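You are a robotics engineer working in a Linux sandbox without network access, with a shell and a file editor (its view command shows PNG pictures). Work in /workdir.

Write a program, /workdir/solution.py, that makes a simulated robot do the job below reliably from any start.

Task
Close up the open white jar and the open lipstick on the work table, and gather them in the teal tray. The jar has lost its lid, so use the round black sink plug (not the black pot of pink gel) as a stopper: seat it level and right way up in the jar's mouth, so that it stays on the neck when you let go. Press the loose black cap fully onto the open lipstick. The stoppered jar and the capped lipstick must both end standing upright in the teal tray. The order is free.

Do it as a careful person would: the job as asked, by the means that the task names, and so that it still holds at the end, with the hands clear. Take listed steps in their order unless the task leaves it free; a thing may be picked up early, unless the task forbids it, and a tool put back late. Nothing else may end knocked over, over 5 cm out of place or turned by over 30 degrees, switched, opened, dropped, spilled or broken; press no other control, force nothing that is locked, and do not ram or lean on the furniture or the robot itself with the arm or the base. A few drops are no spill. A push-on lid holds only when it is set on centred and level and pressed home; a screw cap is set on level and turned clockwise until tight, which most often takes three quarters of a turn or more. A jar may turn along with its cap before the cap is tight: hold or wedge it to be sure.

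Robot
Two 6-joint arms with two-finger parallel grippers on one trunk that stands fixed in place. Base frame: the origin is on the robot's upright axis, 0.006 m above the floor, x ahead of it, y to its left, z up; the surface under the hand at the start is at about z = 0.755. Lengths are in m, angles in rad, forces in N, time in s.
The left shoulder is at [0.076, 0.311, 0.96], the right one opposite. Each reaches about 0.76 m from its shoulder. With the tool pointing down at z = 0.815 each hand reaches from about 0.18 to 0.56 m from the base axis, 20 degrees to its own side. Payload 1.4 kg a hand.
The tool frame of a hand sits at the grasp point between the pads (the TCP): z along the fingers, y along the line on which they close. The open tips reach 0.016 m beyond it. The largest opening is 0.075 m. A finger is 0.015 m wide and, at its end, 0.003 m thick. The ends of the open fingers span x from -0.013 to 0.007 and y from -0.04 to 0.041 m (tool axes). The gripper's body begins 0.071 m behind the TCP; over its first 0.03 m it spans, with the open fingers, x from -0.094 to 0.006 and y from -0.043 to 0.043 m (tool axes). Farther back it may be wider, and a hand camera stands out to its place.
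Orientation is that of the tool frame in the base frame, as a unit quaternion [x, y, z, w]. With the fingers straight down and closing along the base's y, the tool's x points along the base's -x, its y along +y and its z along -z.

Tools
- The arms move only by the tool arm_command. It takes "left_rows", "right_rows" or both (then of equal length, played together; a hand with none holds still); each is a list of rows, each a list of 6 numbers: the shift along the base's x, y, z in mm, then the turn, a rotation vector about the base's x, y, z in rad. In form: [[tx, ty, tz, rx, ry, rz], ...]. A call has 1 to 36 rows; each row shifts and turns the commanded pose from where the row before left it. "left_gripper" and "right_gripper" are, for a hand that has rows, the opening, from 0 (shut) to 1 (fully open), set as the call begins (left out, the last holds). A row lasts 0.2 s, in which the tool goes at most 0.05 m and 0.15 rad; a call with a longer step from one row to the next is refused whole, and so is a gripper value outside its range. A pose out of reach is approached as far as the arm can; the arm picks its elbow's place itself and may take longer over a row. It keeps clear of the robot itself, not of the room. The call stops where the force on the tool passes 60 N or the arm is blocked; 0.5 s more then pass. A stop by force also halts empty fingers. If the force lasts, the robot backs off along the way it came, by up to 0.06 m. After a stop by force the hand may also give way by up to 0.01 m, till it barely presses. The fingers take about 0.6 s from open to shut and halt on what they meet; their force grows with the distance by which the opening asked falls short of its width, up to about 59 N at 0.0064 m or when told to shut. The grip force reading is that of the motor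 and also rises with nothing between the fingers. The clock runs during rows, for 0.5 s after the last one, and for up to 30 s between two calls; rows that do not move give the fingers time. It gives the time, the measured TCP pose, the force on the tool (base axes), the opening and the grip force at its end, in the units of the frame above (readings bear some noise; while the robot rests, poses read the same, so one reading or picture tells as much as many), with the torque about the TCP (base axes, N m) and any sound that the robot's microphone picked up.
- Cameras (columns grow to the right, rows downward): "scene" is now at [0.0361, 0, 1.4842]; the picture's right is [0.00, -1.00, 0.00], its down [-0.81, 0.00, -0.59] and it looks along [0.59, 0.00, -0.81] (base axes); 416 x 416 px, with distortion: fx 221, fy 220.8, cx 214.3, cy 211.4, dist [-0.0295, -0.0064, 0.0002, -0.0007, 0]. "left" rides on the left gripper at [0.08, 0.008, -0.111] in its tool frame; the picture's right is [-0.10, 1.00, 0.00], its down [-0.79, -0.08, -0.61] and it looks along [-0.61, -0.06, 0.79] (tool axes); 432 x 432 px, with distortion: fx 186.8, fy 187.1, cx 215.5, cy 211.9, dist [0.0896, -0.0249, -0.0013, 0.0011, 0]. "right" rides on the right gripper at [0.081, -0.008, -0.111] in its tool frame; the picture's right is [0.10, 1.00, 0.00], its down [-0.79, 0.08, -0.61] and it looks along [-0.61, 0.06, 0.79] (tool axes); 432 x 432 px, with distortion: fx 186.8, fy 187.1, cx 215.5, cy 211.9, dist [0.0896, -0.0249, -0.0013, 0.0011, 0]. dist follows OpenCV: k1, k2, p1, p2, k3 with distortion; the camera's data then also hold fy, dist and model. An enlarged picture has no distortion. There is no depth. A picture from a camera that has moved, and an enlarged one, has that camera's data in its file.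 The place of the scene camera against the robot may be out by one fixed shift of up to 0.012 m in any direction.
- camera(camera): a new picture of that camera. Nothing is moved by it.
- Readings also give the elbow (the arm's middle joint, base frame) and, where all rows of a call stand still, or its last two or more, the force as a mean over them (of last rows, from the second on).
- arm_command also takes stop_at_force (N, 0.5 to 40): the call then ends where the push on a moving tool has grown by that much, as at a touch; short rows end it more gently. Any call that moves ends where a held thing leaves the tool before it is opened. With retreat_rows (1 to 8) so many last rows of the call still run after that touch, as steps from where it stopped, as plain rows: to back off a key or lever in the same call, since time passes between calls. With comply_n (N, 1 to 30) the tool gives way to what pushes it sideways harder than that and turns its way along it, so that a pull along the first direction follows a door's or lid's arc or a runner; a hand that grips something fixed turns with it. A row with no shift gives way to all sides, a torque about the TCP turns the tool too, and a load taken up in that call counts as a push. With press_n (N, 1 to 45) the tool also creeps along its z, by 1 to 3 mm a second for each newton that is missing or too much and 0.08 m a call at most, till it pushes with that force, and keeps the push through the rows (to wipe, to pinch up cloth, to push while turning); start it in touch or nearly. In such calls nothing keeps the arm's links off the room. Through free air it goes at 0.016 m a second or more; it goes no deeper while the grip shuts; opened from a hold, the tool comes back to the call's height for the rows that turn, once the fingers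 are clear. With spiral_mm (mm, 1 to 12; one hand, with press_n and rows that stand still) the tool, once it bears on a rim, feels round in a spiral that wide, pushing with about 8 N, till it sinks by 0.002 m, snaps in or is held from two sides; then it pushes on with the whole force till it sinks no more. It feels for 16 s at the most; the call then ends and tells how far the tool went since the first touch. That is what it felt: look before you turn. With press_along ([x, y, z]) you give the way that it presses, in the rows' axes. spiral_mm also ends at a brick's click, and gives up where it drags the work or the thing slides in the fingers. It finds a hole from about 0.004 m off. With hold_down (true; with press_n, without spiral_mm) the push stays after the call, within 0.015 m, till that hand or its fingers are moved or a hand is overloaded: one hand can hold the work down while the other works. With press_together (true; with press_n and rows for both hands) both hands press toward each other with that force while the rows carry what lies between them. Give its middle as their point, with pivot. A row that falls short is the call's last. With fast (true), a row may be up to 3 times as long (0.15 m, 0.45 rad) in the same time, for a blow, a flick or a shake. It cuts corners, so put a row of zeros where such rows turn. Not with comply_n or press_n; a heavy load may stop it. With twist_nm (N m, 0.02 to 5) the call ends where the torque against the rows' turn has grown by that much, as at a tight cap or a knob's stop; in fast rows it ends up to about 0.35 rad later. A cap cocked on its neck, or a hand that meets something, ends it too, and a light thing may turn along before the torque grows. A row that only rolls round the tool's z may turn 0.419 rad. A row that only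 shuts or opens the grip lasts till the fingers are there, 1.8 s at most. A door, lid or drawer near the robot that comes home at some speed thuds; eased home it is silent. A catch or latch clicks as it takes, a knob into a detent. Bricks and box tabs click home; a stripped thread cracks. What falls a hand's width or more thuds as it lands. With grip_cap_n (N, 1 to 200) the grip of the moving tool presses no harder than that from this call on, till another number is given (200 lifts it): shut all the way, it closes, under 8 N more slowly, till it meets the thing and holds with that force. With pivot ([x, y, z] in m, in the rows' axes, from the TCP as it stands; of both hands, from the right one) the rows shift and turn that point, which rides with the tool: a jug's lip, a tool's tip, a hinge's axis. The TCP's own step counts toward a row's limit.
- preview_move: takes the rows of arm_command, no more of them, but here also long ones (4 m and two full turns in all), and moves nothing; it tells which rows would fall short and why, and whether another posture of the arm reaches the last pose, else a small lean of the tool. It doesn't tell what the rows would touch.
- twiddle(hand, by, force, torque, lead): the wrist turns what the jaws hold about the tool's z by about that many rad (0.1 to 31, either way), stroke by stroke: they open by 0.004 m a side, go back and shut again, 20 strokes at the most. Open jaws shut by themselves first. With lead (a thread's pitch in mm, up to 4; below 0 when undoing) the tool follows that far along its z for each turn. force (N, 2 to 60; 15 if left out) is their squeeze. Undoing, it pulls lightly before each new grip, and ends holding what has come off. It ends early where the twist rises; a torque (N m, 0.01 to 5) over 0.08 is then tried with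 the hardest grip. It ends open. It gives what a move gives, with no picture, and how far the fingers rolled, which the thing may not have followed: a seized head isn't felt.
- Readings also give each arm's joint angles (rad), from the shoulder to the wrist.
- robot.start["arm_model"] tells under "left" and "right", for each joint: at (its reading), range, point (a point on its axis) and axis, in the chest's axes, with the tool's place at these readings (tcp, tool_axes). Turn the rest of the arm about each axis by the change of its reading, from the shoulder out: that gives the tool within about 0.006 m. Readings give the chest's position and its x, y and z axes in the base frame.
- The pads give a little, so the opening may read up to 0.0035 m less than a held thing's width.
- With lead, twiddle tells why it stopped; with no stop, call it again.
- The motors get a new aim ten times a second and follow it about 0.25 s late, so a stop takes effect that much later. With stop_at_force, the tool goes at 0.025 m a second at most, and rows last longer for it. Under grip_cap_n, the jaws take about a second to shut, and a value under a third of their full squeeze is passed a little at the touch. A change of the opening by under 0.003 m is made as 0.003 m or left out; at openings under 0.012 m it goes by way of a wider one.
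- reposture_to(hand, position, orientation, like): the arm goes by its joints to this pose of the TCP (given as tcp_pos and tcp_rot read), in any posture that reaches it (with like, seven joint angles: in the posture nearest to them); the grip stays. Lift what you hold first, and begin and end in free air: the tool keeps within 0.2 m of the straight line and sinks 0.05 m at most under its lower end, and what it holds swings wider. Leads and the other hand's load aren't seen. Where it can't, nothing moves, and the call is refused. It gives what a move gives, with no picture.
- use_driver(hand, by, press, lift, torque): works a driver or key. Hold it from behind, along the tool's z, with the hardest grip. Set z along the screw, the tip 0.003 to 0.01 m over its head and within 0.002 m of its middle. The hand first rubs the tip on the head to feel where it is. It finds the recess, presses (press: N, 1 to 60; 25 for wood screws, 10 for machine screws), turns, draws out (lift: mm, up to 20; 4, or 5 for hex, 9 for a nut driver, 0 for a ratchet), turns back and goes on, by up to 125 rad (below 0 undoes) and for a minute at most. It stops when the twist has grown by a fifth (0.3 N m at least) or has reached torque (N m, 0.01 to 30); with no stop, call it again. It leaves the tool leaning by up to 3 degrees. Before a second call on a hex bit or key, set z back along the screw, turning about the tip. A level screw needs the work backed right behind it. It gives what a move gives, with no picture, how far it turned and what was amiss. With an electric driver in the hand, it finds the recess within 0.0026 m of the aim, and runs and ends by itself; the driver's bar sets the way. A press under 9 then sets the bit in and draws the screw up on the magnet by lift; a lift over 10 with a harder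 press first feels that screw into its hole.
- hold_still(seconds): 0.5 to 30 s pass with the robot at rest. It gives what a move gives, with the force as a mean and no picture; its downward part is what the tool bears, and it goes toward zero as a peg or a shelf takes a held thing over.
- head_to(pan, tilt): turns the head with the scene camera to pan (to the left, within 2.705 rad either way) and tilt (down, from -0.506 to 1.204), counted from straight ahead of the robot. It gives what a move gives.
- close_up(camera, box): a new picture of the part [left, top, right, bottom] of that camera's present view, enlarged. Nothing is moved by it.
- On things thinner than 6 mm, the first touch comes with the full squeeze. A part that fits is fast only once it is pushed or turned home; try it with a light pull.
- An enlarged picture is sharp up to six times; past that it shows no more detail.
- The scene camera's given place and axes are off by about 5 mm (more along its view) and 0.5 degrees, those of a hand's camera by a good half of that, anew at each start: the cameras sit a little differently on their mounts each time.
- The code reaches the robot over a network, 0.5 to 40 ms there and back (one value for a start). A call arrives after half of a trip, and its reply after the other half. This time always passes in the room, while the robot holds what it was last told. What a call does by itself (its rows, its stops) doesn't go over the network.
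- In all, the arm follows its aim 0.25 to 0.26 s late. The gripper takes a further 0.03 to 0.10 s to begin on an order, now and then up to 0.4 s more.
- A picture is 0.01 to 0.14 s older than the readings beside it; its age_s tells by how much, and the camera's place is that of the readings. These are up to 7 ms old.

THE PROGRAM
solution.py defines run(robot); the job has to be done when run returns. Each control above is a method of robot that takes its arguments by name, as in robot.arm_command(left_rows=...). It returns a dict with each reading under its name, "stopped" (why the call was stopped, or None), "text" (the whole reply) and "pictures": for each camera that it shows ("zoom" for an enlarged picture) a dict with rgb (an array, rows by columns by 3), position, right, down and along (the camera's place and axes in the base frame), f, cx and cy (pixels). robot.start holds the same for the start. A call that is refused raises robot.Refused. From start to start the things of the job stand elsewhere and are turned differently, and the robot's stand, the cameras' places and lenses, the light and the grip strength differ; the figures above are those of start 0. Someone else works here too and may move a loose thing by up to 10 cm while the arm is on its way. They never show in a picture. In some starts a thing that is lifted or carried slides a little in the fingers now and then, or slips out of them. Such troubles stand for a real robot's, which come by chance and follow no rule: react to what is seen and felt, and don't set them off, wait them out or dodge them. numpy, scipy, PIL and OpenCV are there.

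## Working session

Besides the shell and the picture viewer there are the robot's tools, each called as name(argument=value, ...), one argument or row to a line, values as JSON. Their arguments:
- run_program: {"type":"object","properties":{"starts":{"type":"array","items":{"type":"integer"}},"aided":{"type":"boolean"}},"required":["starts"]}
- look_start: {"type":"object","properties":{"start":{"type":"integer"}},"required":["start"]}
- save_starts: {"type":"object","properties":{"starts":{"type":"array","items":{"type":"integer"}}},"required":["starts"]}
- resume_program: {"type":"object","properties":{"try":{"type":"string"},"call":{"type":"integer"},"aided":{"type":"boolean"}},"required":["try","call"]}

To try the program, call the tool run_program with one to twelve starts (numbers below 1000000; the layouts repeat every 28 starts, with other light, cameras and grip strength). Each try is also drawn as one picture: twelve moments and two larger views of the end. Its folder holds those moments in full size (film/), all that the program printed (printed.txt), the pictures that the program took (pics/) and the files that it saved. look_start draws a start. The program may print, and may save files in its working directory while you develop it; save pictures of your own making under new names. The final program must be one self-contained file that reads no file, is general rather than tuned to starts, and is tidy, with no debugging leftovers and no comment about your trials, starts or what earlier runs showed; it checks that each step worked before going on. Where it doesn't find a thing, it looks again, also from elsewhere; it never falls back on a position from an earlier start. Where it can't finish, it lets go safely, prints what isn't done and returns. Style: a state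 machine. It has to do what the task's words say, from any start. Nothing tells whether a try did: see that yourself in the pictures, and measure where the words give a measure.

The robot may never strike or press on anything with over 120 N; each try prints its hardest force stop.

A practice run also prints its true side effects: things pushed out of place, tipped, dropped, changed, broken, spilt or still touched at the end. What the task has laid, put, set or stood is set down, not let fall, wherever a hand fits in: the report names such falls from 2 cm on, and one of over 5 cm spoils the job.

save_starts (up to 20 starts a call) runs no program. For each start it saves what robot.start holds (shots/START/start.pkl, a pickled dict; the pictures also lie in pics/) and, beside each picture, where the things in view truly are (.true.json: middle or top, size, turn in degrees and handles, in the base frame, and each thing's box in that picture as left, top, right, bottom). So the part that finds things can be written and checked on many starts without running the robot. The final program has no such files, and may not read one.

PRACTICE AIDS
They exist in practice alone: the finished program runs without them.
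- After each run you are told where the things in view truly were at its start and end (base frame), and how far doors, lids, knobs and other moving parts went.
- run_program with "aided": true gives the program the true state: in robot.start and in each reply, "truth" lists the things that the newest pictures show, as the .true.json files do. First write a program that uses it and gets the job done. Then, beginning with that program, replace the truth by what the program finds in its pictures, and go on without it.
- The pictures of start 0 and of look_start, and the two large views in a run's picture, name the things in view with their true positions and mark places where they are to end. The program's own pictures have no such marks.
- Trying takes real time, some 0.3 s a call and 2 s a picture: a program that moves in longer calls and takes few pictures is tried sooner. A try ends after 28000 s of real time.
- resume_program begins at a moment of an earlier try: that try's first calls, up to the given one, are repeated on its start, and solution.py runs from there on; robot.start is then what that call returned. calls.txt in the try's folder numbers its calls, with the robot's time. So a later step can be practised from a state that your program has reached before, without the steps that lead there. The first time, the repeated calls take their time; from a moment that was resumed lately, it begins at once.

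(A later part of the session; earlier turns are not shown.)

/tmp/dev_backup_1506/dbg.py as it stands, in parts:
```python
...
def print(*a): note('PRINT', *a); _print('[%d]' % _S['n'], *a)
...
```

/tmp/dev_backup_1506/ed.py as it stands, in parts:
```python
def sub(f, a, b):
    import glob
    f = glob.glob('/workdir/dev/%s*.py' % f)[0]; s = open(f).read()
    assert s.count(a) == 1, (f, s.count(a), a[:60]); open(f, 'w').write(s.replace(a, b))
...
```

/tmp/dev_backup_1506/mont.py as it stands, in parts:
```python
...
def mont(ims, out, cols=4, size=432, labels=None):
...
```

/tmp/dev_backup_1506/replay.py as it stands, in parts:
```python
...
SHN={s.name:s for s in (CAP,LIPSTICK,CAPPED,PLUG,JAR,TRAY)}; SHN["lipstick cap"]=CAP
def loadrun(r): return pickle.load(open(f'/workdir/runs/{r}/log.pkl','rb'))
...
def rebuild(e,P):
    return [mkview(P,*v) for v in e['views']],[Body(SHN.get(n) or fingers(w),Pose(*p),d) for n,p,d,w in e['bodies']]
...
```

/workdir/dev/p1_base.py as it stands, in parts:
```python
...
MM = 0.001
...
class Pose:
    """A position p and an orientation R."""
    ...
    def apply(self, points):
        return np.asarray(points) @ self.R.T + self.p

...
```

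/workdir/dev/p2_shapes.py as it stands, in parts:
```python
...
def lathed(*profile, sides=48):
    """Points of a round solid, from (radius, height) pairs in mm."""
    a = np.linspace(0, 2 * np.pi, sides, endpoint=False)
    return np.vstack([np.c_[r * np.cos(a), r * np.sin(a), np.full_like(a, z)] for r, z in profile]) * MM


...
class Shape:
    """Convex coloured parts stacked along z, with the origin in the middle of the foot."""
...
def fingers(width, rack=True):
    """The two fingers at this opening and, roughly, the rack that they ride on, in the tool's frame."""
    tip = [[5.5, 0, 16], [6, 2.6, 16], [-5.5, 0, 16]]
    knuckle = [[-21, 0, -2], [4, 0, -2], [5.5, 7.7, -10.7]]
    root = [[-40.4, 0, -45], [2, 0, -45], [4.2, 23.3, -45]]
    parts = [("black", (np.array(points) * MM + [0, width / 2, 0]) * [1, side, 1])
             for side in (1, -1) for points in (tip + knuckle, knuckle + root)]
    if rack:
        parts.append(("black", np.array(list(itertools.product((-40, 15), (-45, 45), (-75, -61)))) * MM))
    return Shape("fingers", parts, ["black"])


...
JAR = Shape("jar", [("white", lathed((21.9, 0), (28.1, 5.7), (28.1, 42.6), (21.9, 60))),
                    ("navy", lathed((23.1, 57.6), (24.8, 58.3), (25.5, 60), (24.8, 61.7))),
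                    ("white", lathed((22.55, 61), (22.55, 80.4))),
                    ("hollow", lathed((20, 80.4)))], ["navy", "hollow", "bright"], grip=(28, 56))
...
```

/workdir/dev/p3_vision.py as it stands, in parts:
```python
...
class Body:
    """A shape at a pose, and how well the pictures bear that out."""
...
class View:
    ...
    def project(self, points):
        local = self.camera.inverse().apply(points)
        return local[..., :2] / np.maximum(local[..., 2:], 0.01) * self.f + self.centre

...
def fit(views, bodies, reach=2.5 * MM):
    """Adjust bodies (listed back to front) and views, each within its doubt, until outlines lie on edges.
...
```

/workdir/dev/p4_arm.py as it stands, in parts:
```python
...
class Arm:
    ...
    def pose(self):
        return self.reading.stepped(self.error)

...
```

```bash
cd /workdir && cat dev/p6_*.py
```

```text
# ------------------------------------------------------------------------------------ planning

class Errand:
    """One thing to be taken and put onto another: by which arm, gripped how, and in which of some places."""

    def __init__(self, table, shunned, shape, onto, places):
        self.table, self.shunned, self.shape, self.onto = table, shunned, shape, onto
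        for self.opening in np.minimum(shape.grip_width + np.array([26, 13]) * MM, Arm.OPENING):
            choices = sorted(self.choices(places), key=lambda choice: choice[0])
            for _, self.arm, self.hold, self.place, self.post in choices:
                if self.in_reach(self.arm, table.pose_of(onto) @ self.place @ self.hold):
                    return
        raise Setback(f"no arm can take the {shape.name} to the {onto.name if onto else 'table'}")

    def choices(self, places):
        """(cost, arm, tool's pose on the thing, place, helper's post) of all ways to do it."""
        table, shape, onto = self.table, self.shape, self.onto
        carriers = [arm for arm in table.arms if arm.held]
        start, base = carriers[0].load if carriers else table.pose_of(shape), table.pose_of(onto)
        for arm in carriers or table.arms:
            posts = list(self.posts(table.other(arm), base)) if onto is LIPSTICK else None
            for grasp in [arm.pose] if carriers else self.grasps(start):
                hold = start.inverse() @ grasp
                first = 0 if carriers else self.cost(arm, grasp, start, [shape])
                if carriers or first < np.inf and self.in_reach(arm, grasp):
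                    for place in places:
                        end = base @ place @ hold
                        watching, post = (0, None) if posts is None else self.best_post(arm, end, posts)
                        askew = 5 * abs(np.sin(2 * place.tilt))
                        cost = first + watching + askew + self.cost(arm, end, base @ place, [shape, onto])
                        if cost < np.inf:
                            yield cost, arm, hold, place, post

    @staticmethod
    def in_reach(arm, pose):
        return arm.reaches(pose.at_height(CRUISE), pose)

    def grasps(self, thing):
        pinch = thing.apply(UP * self.shape.grip_height)
        pinch[2] = pinch[2] + 5 * MM if thing.lying else max(pinch[2], LEVEL + self.shape.grip_height)
        spacing = 180 * DEG if thing.lying else self.shape.period or 15 * DEG
        leans = np.arange(8, 51, 7) if self.onto else np.arange(-54, 55, 3)
        for heading, lean in itertools.product(thing.yaw + np.arange(0, 359 * DEG, spacing), leans * DEG):
            rotation = attitude(heading, lean)
            yield Pose(pinch - rotation @ Arm.PAD, rotation)

    def cost(self, arm, pose, thing, ignore):
        """How awkward, crowded and blind it is to hold a thing with the tool at this pose."""
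        distance = norm((pose.p - arm.pivots[0])[:2])
        easy = attitude(arm.heading_to(pose.p), np.interp(distance, [0.46, 0.64], [22, 46]) * DEG)
        twist = wrap(heading_of(pose.R) - heading_of(easy))
        room = self.table.clearance(pose, self.opening, ignore)
        if room < -4 * MM:
            return np.inf
        strain = twist ** 2 + 4 * (pose.R[2, 0] - easy[2, 0]) ** 2 + 8 * max(0.0, distance - 0.42)
        view = self.table.openness(pose.apply(arm.mount.p), thing.p, ignore) / (self.shape.radius + 8 * MM)
        crowding = 3 * max(0.0, 1 - room / (22 * MM)) ** 2
        crowding += max(0.0, 1 - self.table.elbow_room(pose, self.opening) / (12 * MM))
        return strain + crowding + 3 * max(0.0, 1 - view) + self.wariness(pose)

    def wariness(self, pose):
        """Poses like those at which something went wrong are less attractive."""
        steps = [pose.step_to(other) for other in self.shunned]
        return sum(0.7 * np.exp(-(norm(step[:3]) / 0.15) ** 2 - (norm(step[3:]) / 0.4) ** 2) for step in steps)

    def posts(self, helper, lipstick):
        """(cost, pose) of places from which the free hand's camera has a clear view of the lipstick."""
        headings = -helper.sign * np.arange(-5, 120, 15) * DEG
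        for heading, distance, height in itertools.product(headings, (0.16, 0.22, 0.28, 0.34), (0.15, 0.21, 0.27)):
            post = Pose(lipstick.p + turn(UP * heading) @ [-distance, 0, height], attitude(heading, 35 * DEG))
            eye = post.apply(helper.mount.p)
            view = self.table.openness(eye, lipstick.apply(UP * 15 * MM), [LIPSTICK, CAP])
            if view > 12 * MM and post.p[0] > 0.25 and helper.reaches(post):
                murk = self.table.murk(eye, lipstick.apply(np.linspace(UP * SLEEVE_TOP, UP * 100 * MM, 12)))
                yield 3 * norm(eye - lipstick.p) + max(0.0, 1 - view / (30 * MM)) + 2 * murk + self.wariness(post), post

    @staticmethod
    def best_post(arm, pose, posts):
        """The helper should look across the holding hand's line of sight, and from its own side."""
        options = [(np.inf, None)]
        for cost, post in posts:
            across = arm.sign * wrap(heading_of(post.R) - heading_of(pose.R))
            if 50 * DEG < across < 135 * DEG:
                options.append((cost + 2 * np.cos(across) ** 2, post))
        return min(options, key=lambda option: option[0])


# ------------------------------------------------------------------------------------- the job

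class Job:
    """The state machine. Each state is a method that returns the next state, or raises Setback.

    prepare > survey > choose > approach > take > lift > carry > set_down > let_go > survey ... choose > report
    The cap goes from carry through thread_cap and press_cap, and on to the tray with the lipstick.
    A thing that has fallen over goes from lift to put_aside. A setback leads to recover.
    """

    GOALS = [(CAP, LIPSTICK), (CAPPED, TRAY), (JAR, TRAY), (PLUG, JAR)]
    PATIENCE = 24           # errands and setbacks together

    def __init__(self, robot):
        self.robot = robot
        self.arms = [Arm(robot, "left"), Arm(robot, "right")]
        self.table = Table(robot, self.arms)
        self.errand = None
        self.origin = None      # where the held thing was picked up
        self.spots = []         # where it has been tried to put it aside
        self.shunned = []       # poses of the hands at setbacks
        self.setbacks = collections.Counter()       # by the thing that was handled
        self.effort = 0

    def run(self):
        state = self.prepare
        while state:
            try:
                state = state()
            except (Setback, self.robot.Refused, np.linalg.LinAlgError, cv2.error) as setback:
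                print(f"{state.__name__}: {setback}")
                self.effort += 1
                state = self.recover if self.effort < self.PATIENCE + 8 else self.report

    @property
    def arm(self):
        return self.errand.arm

    @property
    def place(self):
        """Where the thing of the errand is to end."""
        return self.table.pose_of(self.errand.onto) @ self.errand.place

    @property
    def target(self):
        """The tool's pose that puts the held thing in its place."""
        return self.place @ self.arm.held.pose.inverse()

    @property
    def capped(self):
        return any("snap" in arm.heard for arm in self.arms)

    @property
    def plug_on_jar(self):
        return PLUG not in self.table.missing and self.table.pose_of(PLUG).p[2] > LEVEL + JAR.height - 5 * MM

    @property
    def open_goals(self):
        return [goal for goal in self.GOALS if not (self.capped if CAP in goal else self.table.is_on(*goal))]

    # ---- states

    def prepare(self):
        self.table.clear_view()
        self.table.aim_head()
        return self.survey

    def survey(self):
        table, self.errand = self.table, None
        shapes = [TRAY, JAR, PLUG] + ([CAPPED] if self.capped else [LIPSTICK, CAP])
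        table.forget_all_but(shapes)
        table.take_stock(shapes)
        if not (table.clutter or table.missing):
            table.map_clutter()
        return self.choose

    def choose(self):
        if not self.open_goals or self.effort >= self.PATIENCE:
            return self.report
        self.effort += 1
        goals, hindrances = sorted(self.open_goals, key=lambda goal: self.setbacks[goal[0]] // 3), []
        for plan, goal in itertools.product((self.plan, self.plan_room), goals):
            try:
                self.errand = plan(*goal)
                return self.approach
            except Setback as hindrance:
                hindrances.append(hindrance)
        self.effort += 4
        raise Setback("; ".join(map(str, hindrances[:len(goals)])))

    def approach(self):
        arm, table, shape = self.arm, self.table, self.errand.shape
        grasp = table.pose_of(shape) @ self.errand.hold
        arm.grip(self.errand.opening)
        depth = max(13 * MM, table.things[shape].points[:, 2].max() - grasp.apply(Arm.PAD)[2])
        arm.move(grasp.at_height(max(CRUISE, grasp.p[2] + depth + 42 * MM)))
        if not arm.calibrated:
            table.calibrate(arm)
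        arm.move(grasp.raised(depth + 42 * MM))
        table.sight(arm, shape, 35 * MM, tilt=4)
        for height in np.arange(depth + 19 * MM, 20 * MM, -33 * MM):
            arm.move(grasp.raised(height), 20 * MM, within=4 * MM)
            table.sight(arm, shape, 10 * MM, tilt=1)
        arm.move(grasp.raised(3 * MM), 12 * MM, within=4 * MM)
        for _ in range(4):
            table.sight(arm, shape, 8 * MM)
            if norm(grasp.p - arm.pose.p) < 2 * MM:
                break
            arm.move(grasp, within=1.5 * MM)
        if norm(grasp.p - arm.pose.p) > 4 * MM:
            raise Setback(f"cannot get the fingers around the {shape.name}")
        return self.take

    def take(self):
        arm, shape = self.arm, self.errand.shape
        arm.grip(0, 6)
        arm.grip(0, 55)
        if abs(arm.width - shape.grip_width) > 6 * MM:
            raise Setback(f"the fingers missed the {shape.name}")
        self.origin, self.spots = self.table.things.pop(shape).pose, []
        arm.held = Body(shape, arm.pose.inverse() @ self.origin)
        return self.lift

    def lift(self):
        arm = self.arm
        arm.ease_up(2 * MM)
        arm.move(arm.pose.raised(15 * MM), 15 * MM)
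        self.table.sight_load(arm)
        return self.carry if self.errand.onto else self.put_aside

    def carry(self):
        arm, table, onto = self.arm, self.table, self.errand.onto
        top = table.things[onto].points[:, 2].max() + 22 * MM
        self.ferry(self.place.at_height(top))
        table.sight_load(arm)
        table.sight(arm, onto, 20 * MM, tilt=2)
        arm.move(self.target.raised(top - self.place.p[2]), 15 * MM, within=4 * MM)
        return self.thread_cap if onto is LIPSTICK else self.set_down

    def thread_cap(self):
        """Lower the cap over the bullet and the sleeve, watched by both hands' cameras."""
        arm, table = self.arm, self.table
        lipstick = table.things[LIPSTICK]
        helper = table.other(arm)
        helper.grip(Arm.OPENING)
        helper.move(self.errand.post, 40 * MM)
        for _ in range(6):
            if not arm.hemmed_in(-UP * 85 * MM):
                break
            helper.shift(np.array([0, 20 * MM * helper.sign, 0]))
        table.sight(helper, LIPSTICK, 50 * MM, tilt=4, afar=True)
        table.sight_load(arm)
        if arm.held.pose.inverse().apply(Arm.PAD)[2] > CAP.height - 4 * MM:
            raise Setback("the cap has slid too far in the fingers")
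        for _ in range(3):
            table.sight_pair(arm, helper, True)
            if arm.load.tilt < 1.2 * DEG:
                break
            arm.move(self.place.at_height(arm.load.p[2]) @ arm.held.pose.inverse())

        def mouth():
            table.sight_pair(arm, helper, arm.load.p[2] > lipstick.points[:, 2].max() + 4 * MM)
            return lipstick.pose.apply(UP * SLEEVE_TOP)

        try:
            self.lower(mouth, 0.55 * MM, 1.4 * MM, through=True)
        except Setback:
            # The cap's ends look alike. If it stops on the bullet's very tip, it is upside down.
            if abs(arm.load.p[2] - lipstick.points[:, 2].max()) < 2.5 * MM:
                flip = Pose(UP * CAP.height, turn([np.pi, 0, 0]))
                arm.held.pose, self.origin = arm.held.pose @ flip, self.origin @ flip
            raise
        finally:
            lipstick.pose = lipstick.pose.levelled()
        return self.press_cap

    def press_cap(self):
        arm, table = self.arm, self.table
        table.clear_view()
        self.lower(lambda: self.place.p, 4 * MM, 4 * MM)
        height, force = arm.pose.p[2], 0
        while not self.capped and force < 48:
            arm.push(3)
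            force += 3
        note('force', force)
        arm.push(3)
        while force >= 0 and arm.pose.p[2] < height + 2 * MM:
            arm.push(-3)
            force -= 3
        if not self.capped:
            raise Setback("the cap does not snap home")
        arm.held = Body(CAPPED, arm.held.pose @ Pose(-UP * SHOULDER))
        self.origin = arm.load.levelled()
        table.prove(arm)
        table.forget_all_but([TRAY, JAR, PLUG])
        table.take_stock([JAR, PLUG], effort=1)
        self.errand = self.plan(CAPPED, TRAY)
        return self.lift

    def set_down(self):
        arm, table, shape, onto = self.arm, self.table, self.errand.shape, self.errand.onto
        tolerance, brink = np.multiply((0.8, 2.2) if onto is JAR else (4, 9), MM)

        def seat():
            if onto is JAR or arm.load.p[2] > self.place.p[2] + 12 * MM:
                table.sight(arm, onto, 8 * MM)
            return self.place.p

        for _ in range(3):
            self.lower(seat, tolerance, brink)
            table.sight_load(arm)
            miss = self.place.p - arm.load.p
            note('rest', miss * 1000, arm.load.tilt / DEG)
            if abs(miss[2]) < brink + 2 * MM and norm(miss[:2]) < 2.7 * tolerance and arm.load.tilt < 5 * DEG:
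                table.enter(shape, Body(shape, arm.load.levelled().at_height(self.place.p[2])))
                table.prove(arm)
                return self.let_go
            arm.ease_up(3 * MM)
            arm.move(self.target.raised(15 * MM), 12 * MM, within=5 * MM)
        raise Setback(f"cannot seat the {shape.name} on the {onto.name}")

    def put_aside(self):
        """Set the held thing on a free part of the table, near where it came from."""
        arm, table, errand, shape = self.arm, self.table, self.errand, self.arm.held.shape
        arm.ease_up(3 * MM)
        arm.move(arm.pose.at_height(max(CRUISE, arm.pose.p[2])), 20 * MM, within=10 * MM)
        place = self.origin if errand.onto else errand.place
        self.ferry(place.at_height(LEVEL + 90 * MM))
        table.take_stock(list(table.things), effort=1)
        middle = place.apply(shape.middle)
        self.spots.append(table.free_spot(middle, shape, self.spots))
        place = place.shifted(self.spots[-1] - middle)
        errand.onto, errand.place = None, shape.grounded(place).raised(LEVEL)
        with contextlib.suppress(Setback):
            table.sight_load(arm)
        self.ferry(self.place.raised(50 * MM))
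        self.lower(lambda: self.place.p, 28 * MM, 22 * MM)
        settled, = shape.resting(place.tilt - wrap(place.tilt, 90 * DEG), [place.yaw])
        table.enter(shape, Body(shape, settled.shifted(self.spots[-1])))
        return self.let_go

    def let_go(self):
        arm = self.arm
        arm.held = None
        arm.grip(arm.width + 5 * MM)
        arm.grip(self.errand.opening)
        arm.move(arm.pose.raised(50 * MM), 12 * MM)
        return self.survey

    def recover(self):
        self.shunned += [arm.pose for arm in self.arms if not arm.parked]
        if not self.errand:
            return self.prepare if self.table.tone is None else self.survey
        self.setbacks[self.errand.shape] += 1
        if self.arm.held and len(self.spots) < 3 and self.effort < self.PATIENCE + 5:
            return self.put_aside
        if self.setbacks[self.errand.shape] % 3 == 0:       # it may have been mistaken for something else
            self.table.things.pop(self.errand.shape, None)
        return self.let_go

    def report(self):
        for shape, onto in self.open_goals:
            print(f"not done: the {shape.name} is not {'upright in' if onto is TRAY else 'seated on'} the {onto.name}")
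        if not self.open_goals:
            print("done")

    # ---- helpers

    def plan(self, shape, onto):
        """The next errand toward a goal: the goal itself, or what has to come before it."""
        table = self.table
        if not any(arm.held for arm in self.arms):
            for thing in (onto, shape):
                if table.pose_of(thing).tilt > 20 * DEG:
                    return self.plan_aside(thing)
            if shape is JAR and self.plug_on_jar:
                return self.plan_aside(PLUG)
        if shape is PLUG and not table.is_on(JAR, TRAY):
            raise Setback("the jar has to go into the tray before the loose plug goes on")
        spot = self.spot_in_tray(shape) if onto is TRAY else UP * PERCHES[shape][1][0]
        places = shape.resting(0, COMPASS[::6] if shape is CAP else COMPASS)
        return Errand(table, self.shunned, shape, onto, [place.shifted(spot) for place in places])

    def plan_room(self, shape, onto):
        """Where no hand gets at a thing, take away a neighbour without which one would."""
        things = self.table.things
        for neighbour, body in list(things.items()):
            if neighbour not in (shape, TRAY):
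                with contextlib.suppress(Setback):
                    errand = self.plan_aside(PLUG if neighbour is JAR and self.plug_on_jar else neighbour)
                    things[neighbour] = Body(neighbour, errand.place)
                    self.plan(shape, onto)
                    things[neighbour] = body
                    return errand
                things[neighbour] = body
        raise Setback(f"cannot make room for the {shape.name}")

    def plan_aside(self, shape):
        """Stand a thing in front of an arm, or if no hand can turn it that far, first lay it down turned round.

        The table limits the hand's lean, so the thing may be left to settle through the last few degrees."""
        spots = [self.table.free_spot([0.38, 0.25 * arm.sign, LEVEL], shape, []) for arm in self.arms]
        upside_down = self.table.pose_of(shape).tilt > 135 * DEG
        rolls = [Pose(R=turn(UP * angle)) for angle in (COMPASS[::6] if upside_down else [0])]
        for tilts, yaws in [((0, 6), COMPASS), ((90, 110), COMPASS[9:16]), ((90, 110), COMPASS[6::12])]:
            places = [pose.shifted(spot) @ roll for tilt, spot, roll in itertools.product(tilts, spots, rolls)
                      for pose in shape.resting(tilt * DEG, yaws)]
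            with contextlib.suppress(Setback):
                return Errand(self.table, self.shunned, shape, None, places)
        raise Setback(f"no arm can stand the {shape.name} up")

    def spot_in_tray(self, shape):
        """The two things go to opposite ends of the tray; the first leaves the other the end that is nearer to it."""
        tray = self.table.pose_of(TRAY)
        other = self.table.things.get(CAPPED if shape is JAR else JAR)
        along = tray.inverse().apply(other.middle)[0] if other else 1
        return np.r_[np.copysign(26 * MM if shape is JAR else 42 * MM, -along), 0, TRAY_FLOOR]

    def ferry(self, place):
        """Take the held thing over to a pose, as low as the things on the way allow."""
        arm, table = self.arm, self.table
        start, end = arm.pose, place @ arm.held.pose.inverse()
        way = [start.stepped(start.step_to(end) * share) for share in np.linspace(0.1, 1, 20)]
        for height in end.p[2] + np.arange(0, 130, 10) * MM:
            if min(table.clearance(pose.at_height(height), arm.width, [], arm.held) for pose in way) > 14 * MM:
                break
        arm.move(start.at_height(max(height, start.p[2])), 20 * MM, within=6 * MM)
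        arm.move(end.at_height(height), 20 * MM)

    def lower(self, seat, tolerance, brink, through=False):
        """Lower the load in small steps onto, or `through`, the point that seat() measures anew each time.

        The shoulder sinks in jerks, so the last millimetres are aimed along its arc. The load has landed when
        it lags behind its command while it seems less than `brink` above the seat. A sideways move in touch
        would only drag the seat along, so a load that lands off centre is lifted clear again."""
        arm, arc, glide = self.arm, self.arm.arc, 4.5 * MM
        lag, expected, close = 0.0, np.inf, False
        for attempt in range(140):
            miss = seat() - arm.load.p
            gap = -miss[2]
            off = norm((miss + arc * np.clip(gap, 0, glide))[:2]) / tolerance / (1 + attempt / 200)
            if through and gap < -2.5 * MM:
                return
            lag = max(0.0, lag + gap - expected) if close == (gap < brink) else 0.0
            close = gap < brink
            landed = lag > 5 * MM + np.clip(gap, 0, 8 * MM) + (4 * MM if through and off < 1 else 0)
            note('lower', miss * 1000, 'off', off, 'lag', lag * 1000, 'tilt', arm.load.tilt / DEG, self.place.tilt / DEG)
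            lean = max(abs(arm.load.tilt - self.errand.place.tilt), self.table.pose_of(self.errand.onto).tilt)
            if lag > 2 * arm.PLAY or gap < -12 * MM - tolerance or lean > 8 * DEG:
                break
            if close and off < 2 and landed and not through:
                arm.nudge(arc * lag)
                return
            if close and (off > 2 or landed):
                note('hop')
                arm.ease_up(3 * MM + 0.3 * lag - min(gap, 0))
                down = -np.inf
            elif close or off < 1 and gap < glide:
                down = 2 * MM
                arm.nudge(-arc * down)
            else:
                down = gap - 2 * MM - MM * off ** 2 if off > 1 else gap
                down = np.clip(down, 0, np.clip(0.35 * gap, 2 * MM, 7 * tolerance))
                go = arm.shift if gap > 10 * MM else arm.nudge
                go(miss + UP * (gap - down) + (arc - UP) * min(gap - down, glide))
            expected = gap - down
        raise Setback(f"the {arm.held.shape.name} does not go down into its place")


def run(robot):
    Job(robot).run()
```

```bash
cd /workdir && cat dev/dbg.py dev/replay.py dev/ed.py n.sh dev/jarq.py; ls runs | tail -20
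```

```text
# ---- development only
import pickle, time, traceback
np.set_printoptions(precision=1, suppress=True, linewidth=200)
_S = dict(truth={}, n=0, t=0, log=[])
_NAMES = {'lipstick': 'lip', 'lipstick cap': 'cap', 'plug': 'plug', 'nail remover jar': 'jar', 'sorting tray': 'tray'}
_OUT = []
def note(*a):
    _OUT.append('%3d ' % _S['n'] + ' '.join('%.2f' % x if isinstance(x, float) else str(x) for x in a))
_print = print
def print(*a): note('PRINT', *a); _print('[%d]' % _S['n'], *a)
class _Spy:
    def __init__(s, r): s.r = r; s.start = r.start; s.Refused = r.Refused
    def __getattr__(s, name):
        def call(**kw):
            r = getattr(s.r, name)(**kw); _S['n'] += 1; _S['t'] = r.get('time_s', _S['t']); ch = []
            for t in r.get('truth', []):
                n = _NAMES.get(t['name'])
                if n:
                    v = (*np.round(np.array(t['centre'])*1000).astype(int).tolist(), int(t['yaw']), t['tilt'])
                    if _S['truth'].get(n) != v: ch.append('%s %d %d %d y%d t%d' % (n, *v))
                    _S['truth'][n] = v
            if ch: note('   true', ' | '.join(ch))
            if r.get('heard') or r.get('stopped'): note('   HEARD', r.get('heard'), 'STOP', r.get('stopped'), r.get('left_gripper_width'), r.get('right_gripper_width'))
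            return r
        return call
_fit = fit
def fit(views, bodies, reach=2.5*MM):
    pack = lambda p: (p.p.copy(), p.R.copy())
    e = dict(n=_S['n'], reach=reach, views=[(v.id, pack(v.pose), pack(v.mount), v.doubt) for v in views], truth=dict(_S['truth']),
             bodies=[(b.shape.name, pack(b.pose), b.doubt, abs(b.shape.points[0, 1])*2) for b in bodies])
    r = _fit(views, bodies, reach); e['out'] = [(pack(b.pose), b.match, b.support) for b in bodies]; _S['log'].append(e)
    _S['last'] = ' '.join('%s m%.2f s%.2f' % (b.shape.name[:6], b.match, b.support) for b in bodies if b.doubt is not None)
    return r
_best = best_fit
def best_fit(view, scene, body, guesses, reach):
    _best(view, scene, body, guesses, reach); _S['last'] = '%s m%.2f s%.2f' % (body.shape.name[:6], body.match, body.support)
def _wrap(cls, name, after):
    f = getattr(cls, name)
    def g(self, *a, **k):
        pre = [(x.error.copy(), x.held and x.held.pose) for x in a if isinstance(x, Arm)]
        try: r = f(self, *a, **k)
        except Setback: note(name, 'FAILED', _S.get('last')); raise
        after(self, r, pre, *a); return r
    g.__name__ = name; setattr(cls, name, g)
_U = np.repeat([1000, 1/DEG], 3)
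def _z(s, r, pre, *a): r.id = _S['n']; _S.setdefault('pics', {})[r.id] = dict(jpg=cv2.imencode('.png', r.rgb.astype(np.uint8))[1], f=r.f, cx=r.centre[0], cy=r.centre[1], tone=s.tone, cam=a[0])
_wrap(Table, 'zoom', _z)
_wrap(Table, 'sight', lambda s, r, pre, arm, *a: note('sight', arm.side, _S['last'], 'err', arm.error*_U, 'd', (arm.error-pre[0][0])*_U))
_wrap(Table, 'sight_load', lambda s, r, pre, arm: note('load', _S['last'], 'w', arm.width*1000, 'd', pre[0][1].step_to(arm.held.pose)*_U, 'tilt', arm.load.tilt/DEG))
_wrap(Table, 'sight_pair', lambda s, r, pre, arm, *a: note('pair', _S['last'], 'd', pre[0][1].step_to(arm.held.pose)*_U))
_wrap(Table, 'calibrate', lambda s, r, pre, arm: note('calib', _S['last'], arm.mount.p*1000))
_wrap(Table, 'confirm', lambda s, r, pre, *a: note('confirm', _S['last'], r and (r.pose.p*1000, round(r.pose.yaw/DEG), round(r.pose.tilt/DEG))))
def _e(s, r, pre, table, *a):
    o = [(round(np.arctan2(-p.R[0, 1], p.R[1, 1])/DEG), round(-np.arcsin(p.R[2, 0])/DEG), round(table.clearance(p, s.opening, [s.shape, s.onto][:i+1])*1000)) for i, p in enumerate((s.arm.pose if s.arm.held else table.things[s.shape].pose @ s.hold, table.pose_of(s.onto) @ s.place @ s.hold))]
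    note('ERRAND', s.shape.name, 'to', s.onto.name if s.onto else 'table%d' % round(s.place.tilt/DEG), s.arm.side, o)
    if s.post: note('post', s.post.p*1000, round(heading_of(s.post.R)/DEG))
_wrap(Errand, '__init__', _e)
for _n in ('survey', 'approach', 'take', 'carry', 'thread_cap', 'press_cap', 'set_down', 'lift', 'put_aside', 'let_go', 'recover'):
    _wrap(Job, _n, lambda s, r, pre, _n=_n: note('==', _n, 'over', _S['t']))
_DROP = {}
#DROP
_ferry = Job.ferry
def _f(s, place):
    a = s.arm; d = _DROP.pop(a.held.shape.name, None)
    if d:
        note('SABOTAGE', d)
        if d[0]: _ferry(s, place)
        a.step(np.r_[0, 0, d[1]*MM, 0, 0, 0]); a.step(np.r_[0, 0, 0, np.radians(d[2:])])
        s.robot.arm_command(**{a.side+'_rows': [[0]*6]*2, a.side+'_gripper': 1.0})
        s.robot.arm_command(**{a.side+'_rows': [[0, 0, 30, 0, 0, 0]]*3})
        a.grip(0)
    _ferry(s, place)
Job.ferry = _f
def run(robot):
    try: Job(_Spy(robot)).run()
    except Exception: print(traceback.format_exc()[-300:])
    _print('cpu %.0f' % time.process_time(), _S['truth'])
    open('notes.txt', 'w').write('\n'.join(_OUT)+'\n'); pickle.dump((_S['log'], _S.get('pics')), open('log.pkl', 'wb'))
"""python3 dev/replay.py RUN call call ...  -> /tmp/m.png with the (last) fit made at each call, redone with the present code"""
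import sys; sys.path.insert(0,'/workdir/dev')
from ds import *
cv2.setNumThreads(1)
SHN={s.name:s for s in (CAP,LIPSTICK,CAPPED,PLUG,JAR,TRAY)}; SHN["lipstick cap"]=CAP
def loadrun(r): return pickle.load(open(f'/workdir/runs/{r}/log.pkl','rb'))
def mkview(P,i,pose,mount,doubt):
    p=dict(P[i]); p['rgb']=cv2.imdecode(p['jpg'],1); return View(p,Pose(*pose),Pose(*mount),doubt,p['tone'])
def rebuild(e,P):
    return [mkview(P,*v) for v in e['views']],[Body(SHN.get(n) or fingers(w),Pose(*p),d) for n,p,d,w in e['bodies']]
if __name__=='__main__':
    ims=[];lab=[]
    for a in sys.argv[1:]:
        if 'start' in a: L,P=loadrun(a); continue
        e=[e for e in L if e['n']==int(a)][-1]; V,B=rebuild(e,P); tr=fit(V,B,e['reach'])
        for v in V: ims.append(overlay(v,tr,False,1)); lab.append(a)
    mont(ims,'/tmp/m.png',min(4,len(ims)),400,lab)
def sub(f, a, b):
    import glob
    f = glob.glob('/workdir/dev/%s*.py' % f)[0]; s = open(f).read()
    assert s.count(a) == 1, (f, s.count(a), a[:60]); open(f, 'w').write(s.replace(a, b))
def block(f, a, z, b):
    """replace from a up to (not including) z"""
    import glob
    f = glob.glob('/workdir/dev/%s*.py' % f)[0]; s = open(f).read()
    assert s.count(a) == 1, (f, s.count(a), a[:60]); i = s.index(a); j = s.index(z, i+1) if z else len(s)
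    open(f, 'w').write(s[:i]+b+s[j:])
#!/bin/sh
# n.sh RUN from to [grep pattern]
awk -v a=$2 -v b=$3 '$1>=a && $1<=b' /workdir/runs/$1/notes.txt | grep -E "${4:-.}" | sed 's/  */ /g; s/\[ /[/g; s/array//' | cut -c1-150
"""quality of the sights during the jar errand"""
import sys,glob,re
for d in sum([sorted(glob.glob('/workdir/runs/%s_start*'%a)) for a in sys.argv[1:]],[]):
    on=False;o=[]
    for l in open(d+'/notes.txt'):
        w=l.split()
        if len(w)<2: continue
        if w[1]=='ERRAND': on=w[2]=='jar'; o+=[w[0]+l[l.index('['):].strip().replace(' ','')]*on
        if not on: continue
        m=re.search(r'(\w)\w+ m([\d.]+) s([\d.]+)',l)
        if w[1] in('sight','load','sight_load') and m: o.append('%s%.0f/%.0f'%(m[1].upper() if 'load' in w[1] else m[1],100*float(m[2]),100*float(m[3])))
        if 'take over' in l or 'set_down over' in l: o.append('@'+w[0])
    print(d.split('start')[-1],' '.join(o))
040_start1020
040_start1021
040_start1022
040_start1023
040_start1024
040_start1025
040_start1026
040_start1027
041_start1010
041_start1011
041_start1013
041_start1015
041_start1017
041_start1018
041_start1020
041_start1027
042_start1009
042_start1015
042_start1017
042_start1020
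```

```bash
cd /workdir && export OMP_NUM_THREADS=1 && python3 dev/jarq.py 042 && cat dev/ds.py dev/common.py | head -60; for s in 1009 1015 1017 1020; do ./n.sh 042_start$s 0 9999 'load jar'; done
```

```text
1009 173[(15,22,46),(77,22,21)] j75/96 j74/97 j82/95 j74/75 j74/70 @192 J76/71 J83/76 t76/94 t65/94 t64/97 t70/96 t71/98 J76/73 @222
1015 174[(15,29,36),(36,29,20)] j76/97 j61/94 j70/84 j69/71 j69/74 j70/72 @198 J72/66 J70/66 t82/89 t80/88 t76/88 t71/89 J70/71 @224
1017 298[(30,29,33),(44,29,34)] j74/97 j71/93 j85/90 j71/73 j67/71 @316 J68/58 J71/58 t88/50 t89/53 t86/53 t85/56 t88/71 J71/67 @350
1020 438[(30,15,59),(9,15,16)] j70/99 456[(-45,43,16),(-66,43,20)] j88/93 j83/82 j75/68 j53/67 @473 J61/62 J57/60 t89/87 t89/83 t88/86 t86/86 J50/57 @505
import sys,glob,pickle,time
sys.path.insert(0,'/workdir/dev')
from mont import mont
for f in sorted(glob.glob('/workdir/dev/p[0-9]_*.py')): exec(compile(open(f).read(),f,'exec'))
np.set_printoptions(precision=2,suppress=True,linewidth=200)
SH={'lipstick':LIPSTICK,'lipstick cap':CAP,'plug':PLUG,'nail remover jar':JAR,'sorting tray':TRAY}
def campose(p): return Pose(p['position'],Rotation.from_matrix(np.c_[p['right'],p['down'],p['along']]).as_matrix())
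def tpose(t): return Pose([*t['centre'][:2],t['foot_top_z'][0]],turn(UP*t['yaw']*DEG))
def overlay(view,traced,crop=True,k=2):
    im=cv2.resize(view.rgb.astype(np.uint8)[...,::-1].copy(),None,fx=k,fy=k,interpolation=cv2.INTER_CUBIC); P=[]
    for (v,b),e in traced.items():
        if v is not view or not len(e.local): continue
        g,t=e.misses(1.5); px=(view.project(b.pose.apply(e.local))+0.5)*k-0.5; P.append(px)
        for p,gg,tt in zip(px,g,t): cv2.circle(im,tuple(np.round(p*8).astype(int)),8,(0,255,0) if abs(gg)<1 and tt>.15 else (255,0,255),-1,cv2.LINE_AA,3)
    if crop and P:
        P=np.vstack(P); c=(P.min(0)+P.max(0))/2; h=np.ptp(P,axis=0).max()/2+15
        im=cv2.getRectSubPix(im,(int(2*h),int(2*h)),tuple(np.round(c)))
    return im
STARTS=(1,2,3,4,5,7,8,11,12,17,21,27)
def load(s): return pickle.load(open(f'/workdir/runs/009_start{s}/log.pkl','rb'))
def handfit(s,n,shape=None):
    T,L=load(s); tab=table_tone([r for t,r in L if t=='survey'][1]['pictures']['zoom']['rgb'])
    r=[r for t,r in L if t=='hand '+n]
    if not r: return None
    r=r[0]; h=r['hand']; pic=r['pictures']['zoom']; tcp=Pose(r['state'][h+'_tcp_pos'],Rotation.from_quat(r['state'][h+'_tcp_rot']).as_matrix())
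    v=View(pic,tcp,tcp.inverse()@campose(pic),slack(0,0,4,0),tab)
    b=Body(shape or SH[n],tpose(T[n]),slack(10,10,0,10))
    m,sh=slide(v,b,150); z=v.camera.inverse().apply(b.middle)[2]
    b.pose=b.pose.shifted(v.camera.p+v.ray(v.project(b.middle)+sh)*z-b.middle)
    tr=fit([v],[b]); return v,b,tr,tcp,T[n],m
import numpy as np, cv2, pickle, time
from scipy.spatial.transform import Rotation as Rot
np.set_printoptions(precision=4, suppress=True, linewidth=200)
DOWN = np.diag([-1., 1., -1.])
def project(p, X):
    X = np.atleast_2d(X) - p['position']
    x = X @ p['right'] / (X @ p['along']); y = X @ p['down'] / (X @ p['along'])
    if p.get('dist') is not None:
        k1, k2, p1, p2, k3 = p['dist']; r2 = x*x+y*y
        g = 1+k1*r2+k2*r2*r2+k3*r2**3
        x, y = x*g+2*p1*x*y+p2*(r2+2*x*x), y*g+p1*(r2+2*y*y)+2*p2*x*y
    return np.c_[p['f']*x+p['cx'], p.get('fy', p['f'])*y+p['cy']]
class B:
    def __init__(s, robot):
        s.r = robot; s.last = robot.start; s.log = []
        s.cmd = {h: s.pose(h) for h in ('left', 'right')}
    def pose(s, h):
        return np.array(s.last[h+'_tcp_pos']), Rot.from_quat(s.last[h+'_tcp_rot']).as_matrix()
    def go(s, goals, step=0.04, **kw):
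        n = 1; d = {}
        for h, (p, R) in goals.items():
            p0, R0 = s.cmd[h]
            dp = np.array(p)-p0; dr = Rot.from_matrix(R@R0.T).as_rotvec()
            n = max(n, int(np.ceil(np.linalg.norm(dp)/step)), int(np.ceil(np.linalg.norm(dr)/0.13)))
            d[h] = dp, dr
        rows = {h+'_rows': [list(map(float, np.r_[dp*1000/n, dr/n]))]*n for h, (dp, dr) in d.items()}
        s.last = s.r.arm_command(**rows, **kw)
        for h, (p, R) in goals.items():
            s.cmd[h] = np.array(p, float), R
            q, Q = s.pose(h)
200 load jar m0.76 s0.71 w 54.20 d [0.7 0.7 -0.4 -0.2 1. 0. ] tilt 1.26
203 load jar m0.83 s0.76 w 54.20 d [-0.1 -0.1 -0.1 0.1 -0.1 -0. ] tilt 4.58
222 load jar m0.76 s0.73 w 54.20 d [0.1 0. -0.2 0. -0. 0.2] tilt 0.46
203 load jar m0.72 s0.66 w 53.60 d [2.2 0.2 0.8 -0.9 4.6 0.1] tilt 4.86
206 load jar m0.70 s0.66 w 53.60 d [-0.3 -0. 0.1 0. -0.2 0. ] tilt 0.61
224 load jar m0.70 s0.71 w 53.60 d [0.3 -0. -0.2 -0.1 0.2 -0.2] tilt 0.09
327 load jar m0.68 s0.58 w 54.00 d [2.1 -1.6 -2.3 1.2 -0.6 -0.7] tilt 1.53
330 load jar m0.71 s0.58 w 54.00 d [0.2 0. -0.2 0. 0. -0. ] tilt 0.54
350 load jar m0.71 s0.67 w 54.00 d [0.2 1.7 -0.1 -1.3 -0.2 0.6] tilt 2.13
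485 load jar m0.61 s0.62 w 53.60 d [-0.7 -0.4 0.6 -0.1 -1. 0.1] tilt 1.07
488 load jar m0.57 s0.60 w 53.60 d [-0. -0. -0. -0. -0.3 -0. ] tilt 0.45
505 load jar m0.50 s0.57 w 53.60 d [-0.1 -0.1 0. 0. -0.1 -0. ] tilt 0.41
```

```bash
cd /workdir && export OMP_NUM_THREADS=1 && cat > dev/rack.py <<'E'
import sys; sys.path.insert(0,'/workdir/dev')
from replay import *
import ds
ims=[];lab=[]
for r,calls in [('042_start1009',[189,200]),('042_start1015',[203]),('042_start1017',[327,331]),('042_start1020',[485])]:
    L,P=loadrun(r)
    for c in calls:
        es=[e for e in L if e['n']==c]
        if not es: print('none',r,c,sorted({e['n'] for e in L if abs(e['n']-c)<6})); continue
        e=es[-1]; V,B=rebuild(e,P); v=V[0]
        im=cv2.resize(v.rgb.astype(np.uint8)[...,::-1].copy(),None,fx=1,fy=1)
        im=np.clip((im/255.)**0.6*255,0,255).astype(np.uint8)
        f=[b for b in B if b.shape.name=='fingers'][0]
        for x,z,col in [(15,-61,(0,0,255)),(10,-65,(0,255,0)),(6,-71,(255,0,0))]:
            px=v.project(f.pose.apply(np.array([[x,-45,z],[x,45,z]])*MM)); cv2.line(im,tuple(px[0].astype(int)),tuple(px[1].astype(int)),col,1)
        ims.append(im); lab.append(r[-4:]+' %d'%c)
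mont(ims,'/tmp/m.png',3,480,lab)
E
python3 dev/rack.py
```

```text
none 042_start1009 189 [186, 188, 190]
```

View /tmp/m.png

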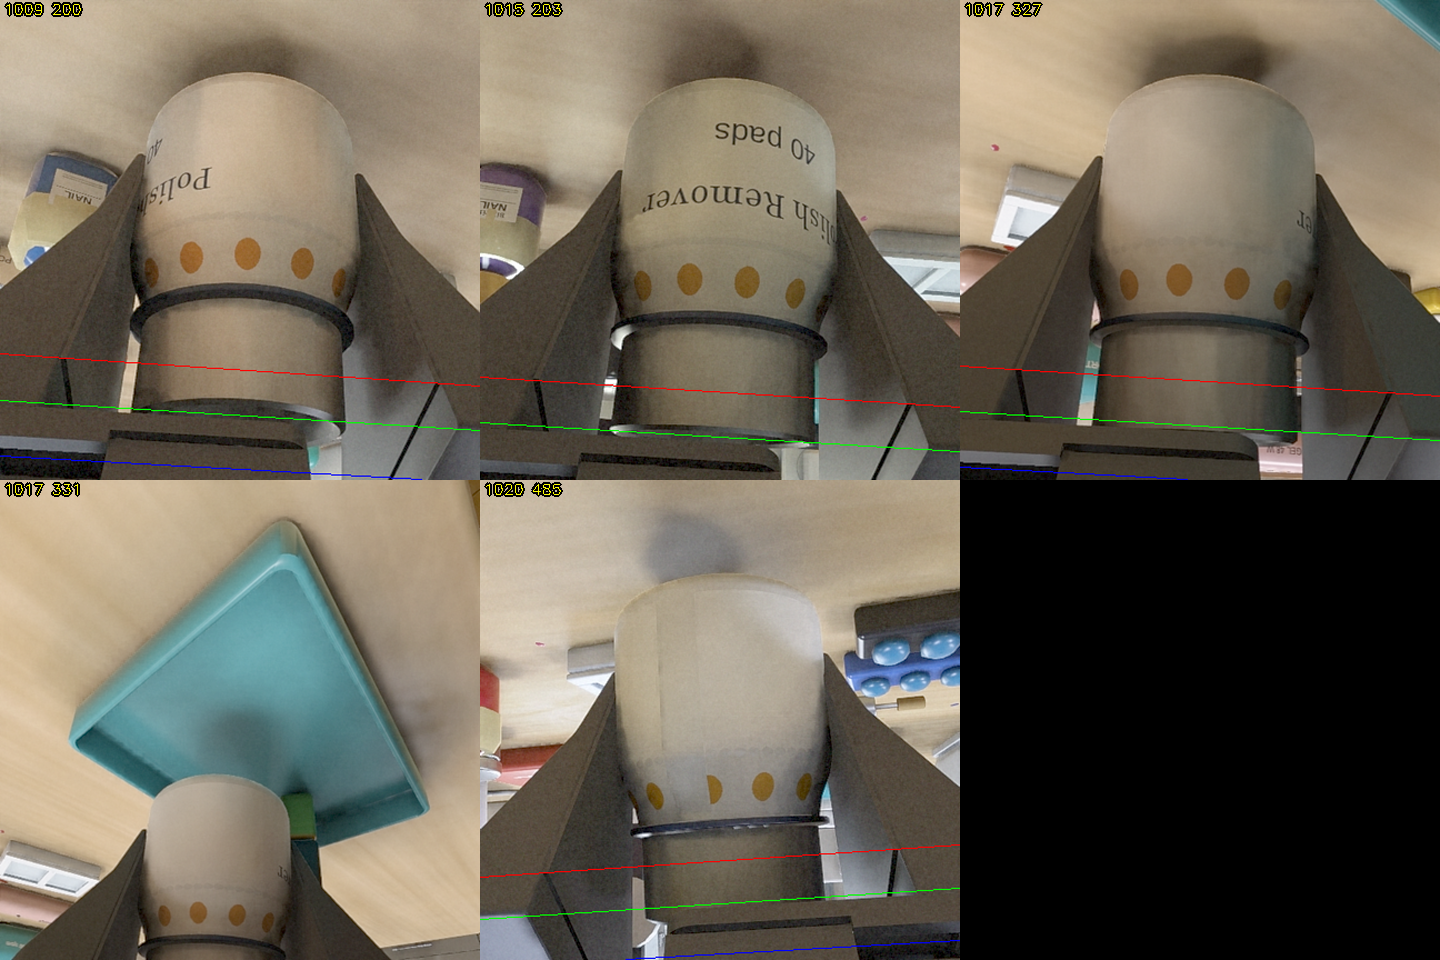

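```bash
cd /workdir && export OMP_NUM_THREADS=1 && python3 - <<'E'
import sys; sys.path.insert(0,'dev')
from ed import *
sub('p2','(-40, 15), (-45, 45), (-75, -61)','(-40, 10), (-45, 45), (-75, -65)')
E
python3 dev/replay.py 042_start1009 188 200 042_start1015 203 042_start1017 327 331 350 042_start1020 485 505
```

```text
(no output)
```

View /tmp/m.png

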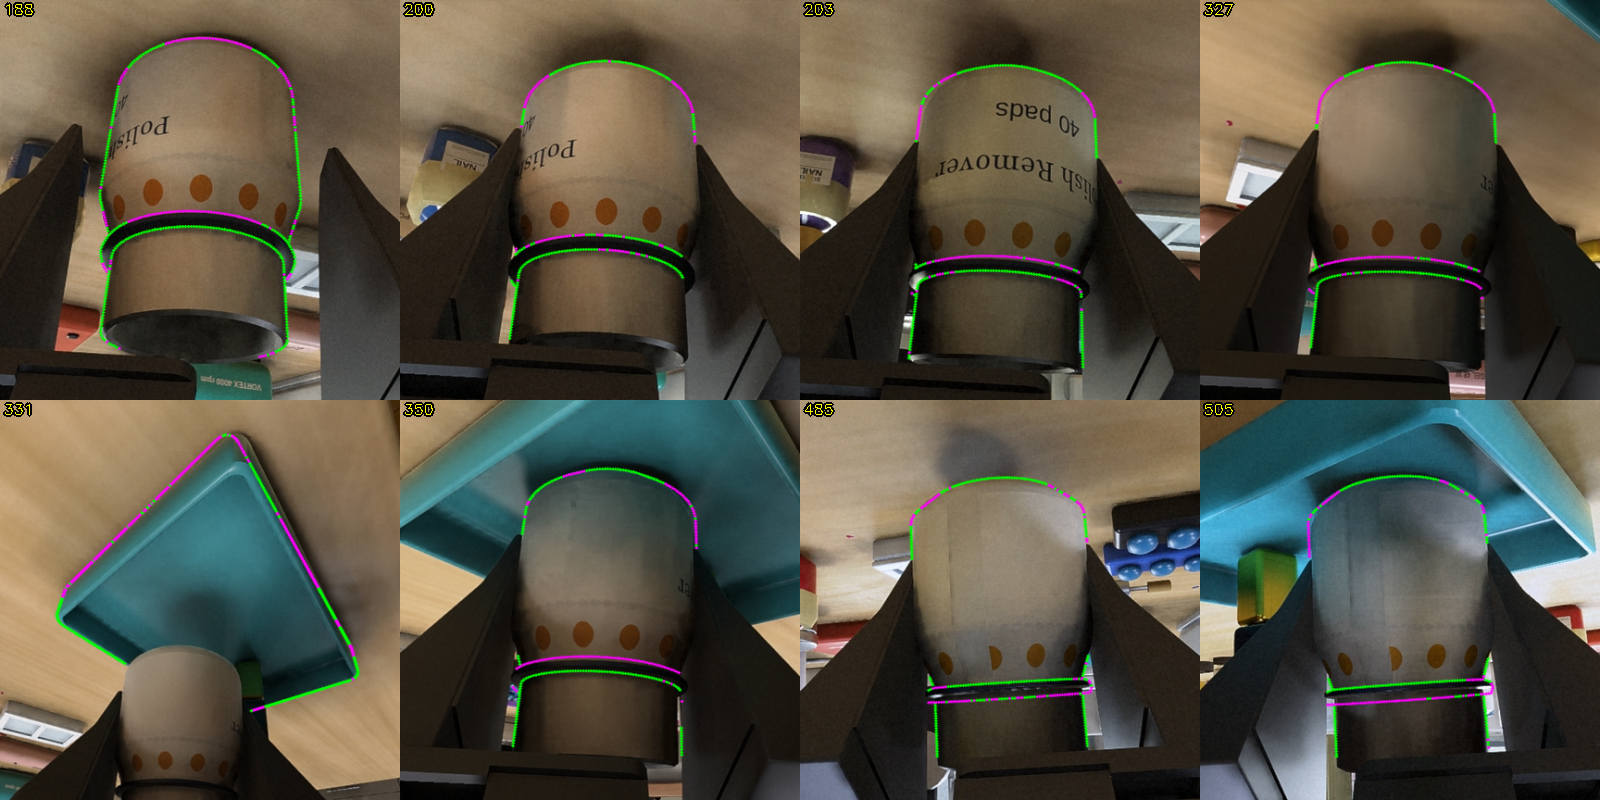

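```bash
cd /workdir && export OMP_NUM_THREADS=1 && cat > dev/jardims.py <<'E'
import sys; sys.path.insert(0,'/workdir/dev')
from replay import *
import ds
data=[]
for r in ['042_start1009','042_start1015','042_start1017','042_start1020']:
    L,P=loadrun(r); last={}
    for e in L:
        for (n,p,d,w),o in zip(e['bodies'],e['out']):
            if n=='jar' and d is not None and o[2]>0.45 and o[1]>0.2:
                if e['n'] not in last or o[2]>last[e['n']][1]: last[e['n']]=(e,o[2])
    for n,(e,s) in last.items():
        data.append((P[e['views'][0][0]]['cam'],e,rebuild(e,P)[0]))
print(len(data),collections.Counter(d[0] for d in data))
hand=[d for d in data if d[0]!='scene'][::3]; head=[d for d in data if d[0]=='scene'][::2]
def mk(x):
    r0,r1,z1,r2,z2,R,zs,rn,ri,za,zb,rneck=x
    return Shape("jar", [("white", lathed((r0, 0),(r1,z1), (R, z2), (R, zs), (rn, 60))),
                    ("navy", lathed((ri, za), (ri, zb))),
                    ("white", lathed((rneck, zb), (rneck, 80.4))),
                    ("hollow", lathed((20, 80.4)))], ["navy", "hollow", "bright"], grip=(28, 56))
def ev(D):
    o=[]
    for cam,e,V in D:
        B=[Body(SHN.get(n) or fingers(w),Pose(*out[0]),d) for (n,p,d,w),out in zip(e['bodies'],e['out'])]
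        V[0].pose=Pose(*e['views'][0][1]); fit(V,B)
        b=[b for b in B if b.shape is JAR][0]; o.append((b.match,b.support))
    return np.array(o)
def show(t):
    a,b=ev(hand),ev(head); print(t,'hand',a.mean(0),a.min(0),'head',b.mean(0),b.min(0),flush=True)
show('old')
x=np.array([21.9,25.5,2.6,0,5.7,28.1,42.6,21.9,25.3,58.6,60.6,22.55])
def f(x): JAR.parts=mk(x).parts; return ev(hand)[:,1].mean()
best=f(x); show('init')
for step in (0.6,0.3):
    for i in (9,10,8,0,1,4,5,6,7,11):
        for s in (1,-1):
            ok=False
            while True:
                y=x.copy(); y[i]+=s*step*(0.4 if i in(5,11) else 1); v=f(y)
                if v>best+0.001: best,x,ok=v,y,True
                else: break
            if ok: break
    f(x); show(str(x))
E
timeout 560 python3 dev/jardims.py
```

```text
112 Counter({'right': 73, 'scene': 32, 'left': 7})
old hand [0.75 0.87] [0.59 0.62] head [0.68 0.94] [0.57 0.87]
init hand [0.75 0.92] [0.62 0.73] head [0.68 0.94] [0.57 0.84]
[22.5  26.7   2.6   0.    5.7  28.1  43.2  21.9  25.3  58.6  60.6  22.55] hand [0.75 0.94] [0.62 0.76] head [0.68 0.96] [0.57 0.88]
[22.5  26.7   2.6   0.    5.7  28.1  43.2  21.9  25.3  58.6  60.6  22.55] hand [0.75 0.94] [0.62 0.76] head [0.68 0.96] [0.57 0.88]
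```

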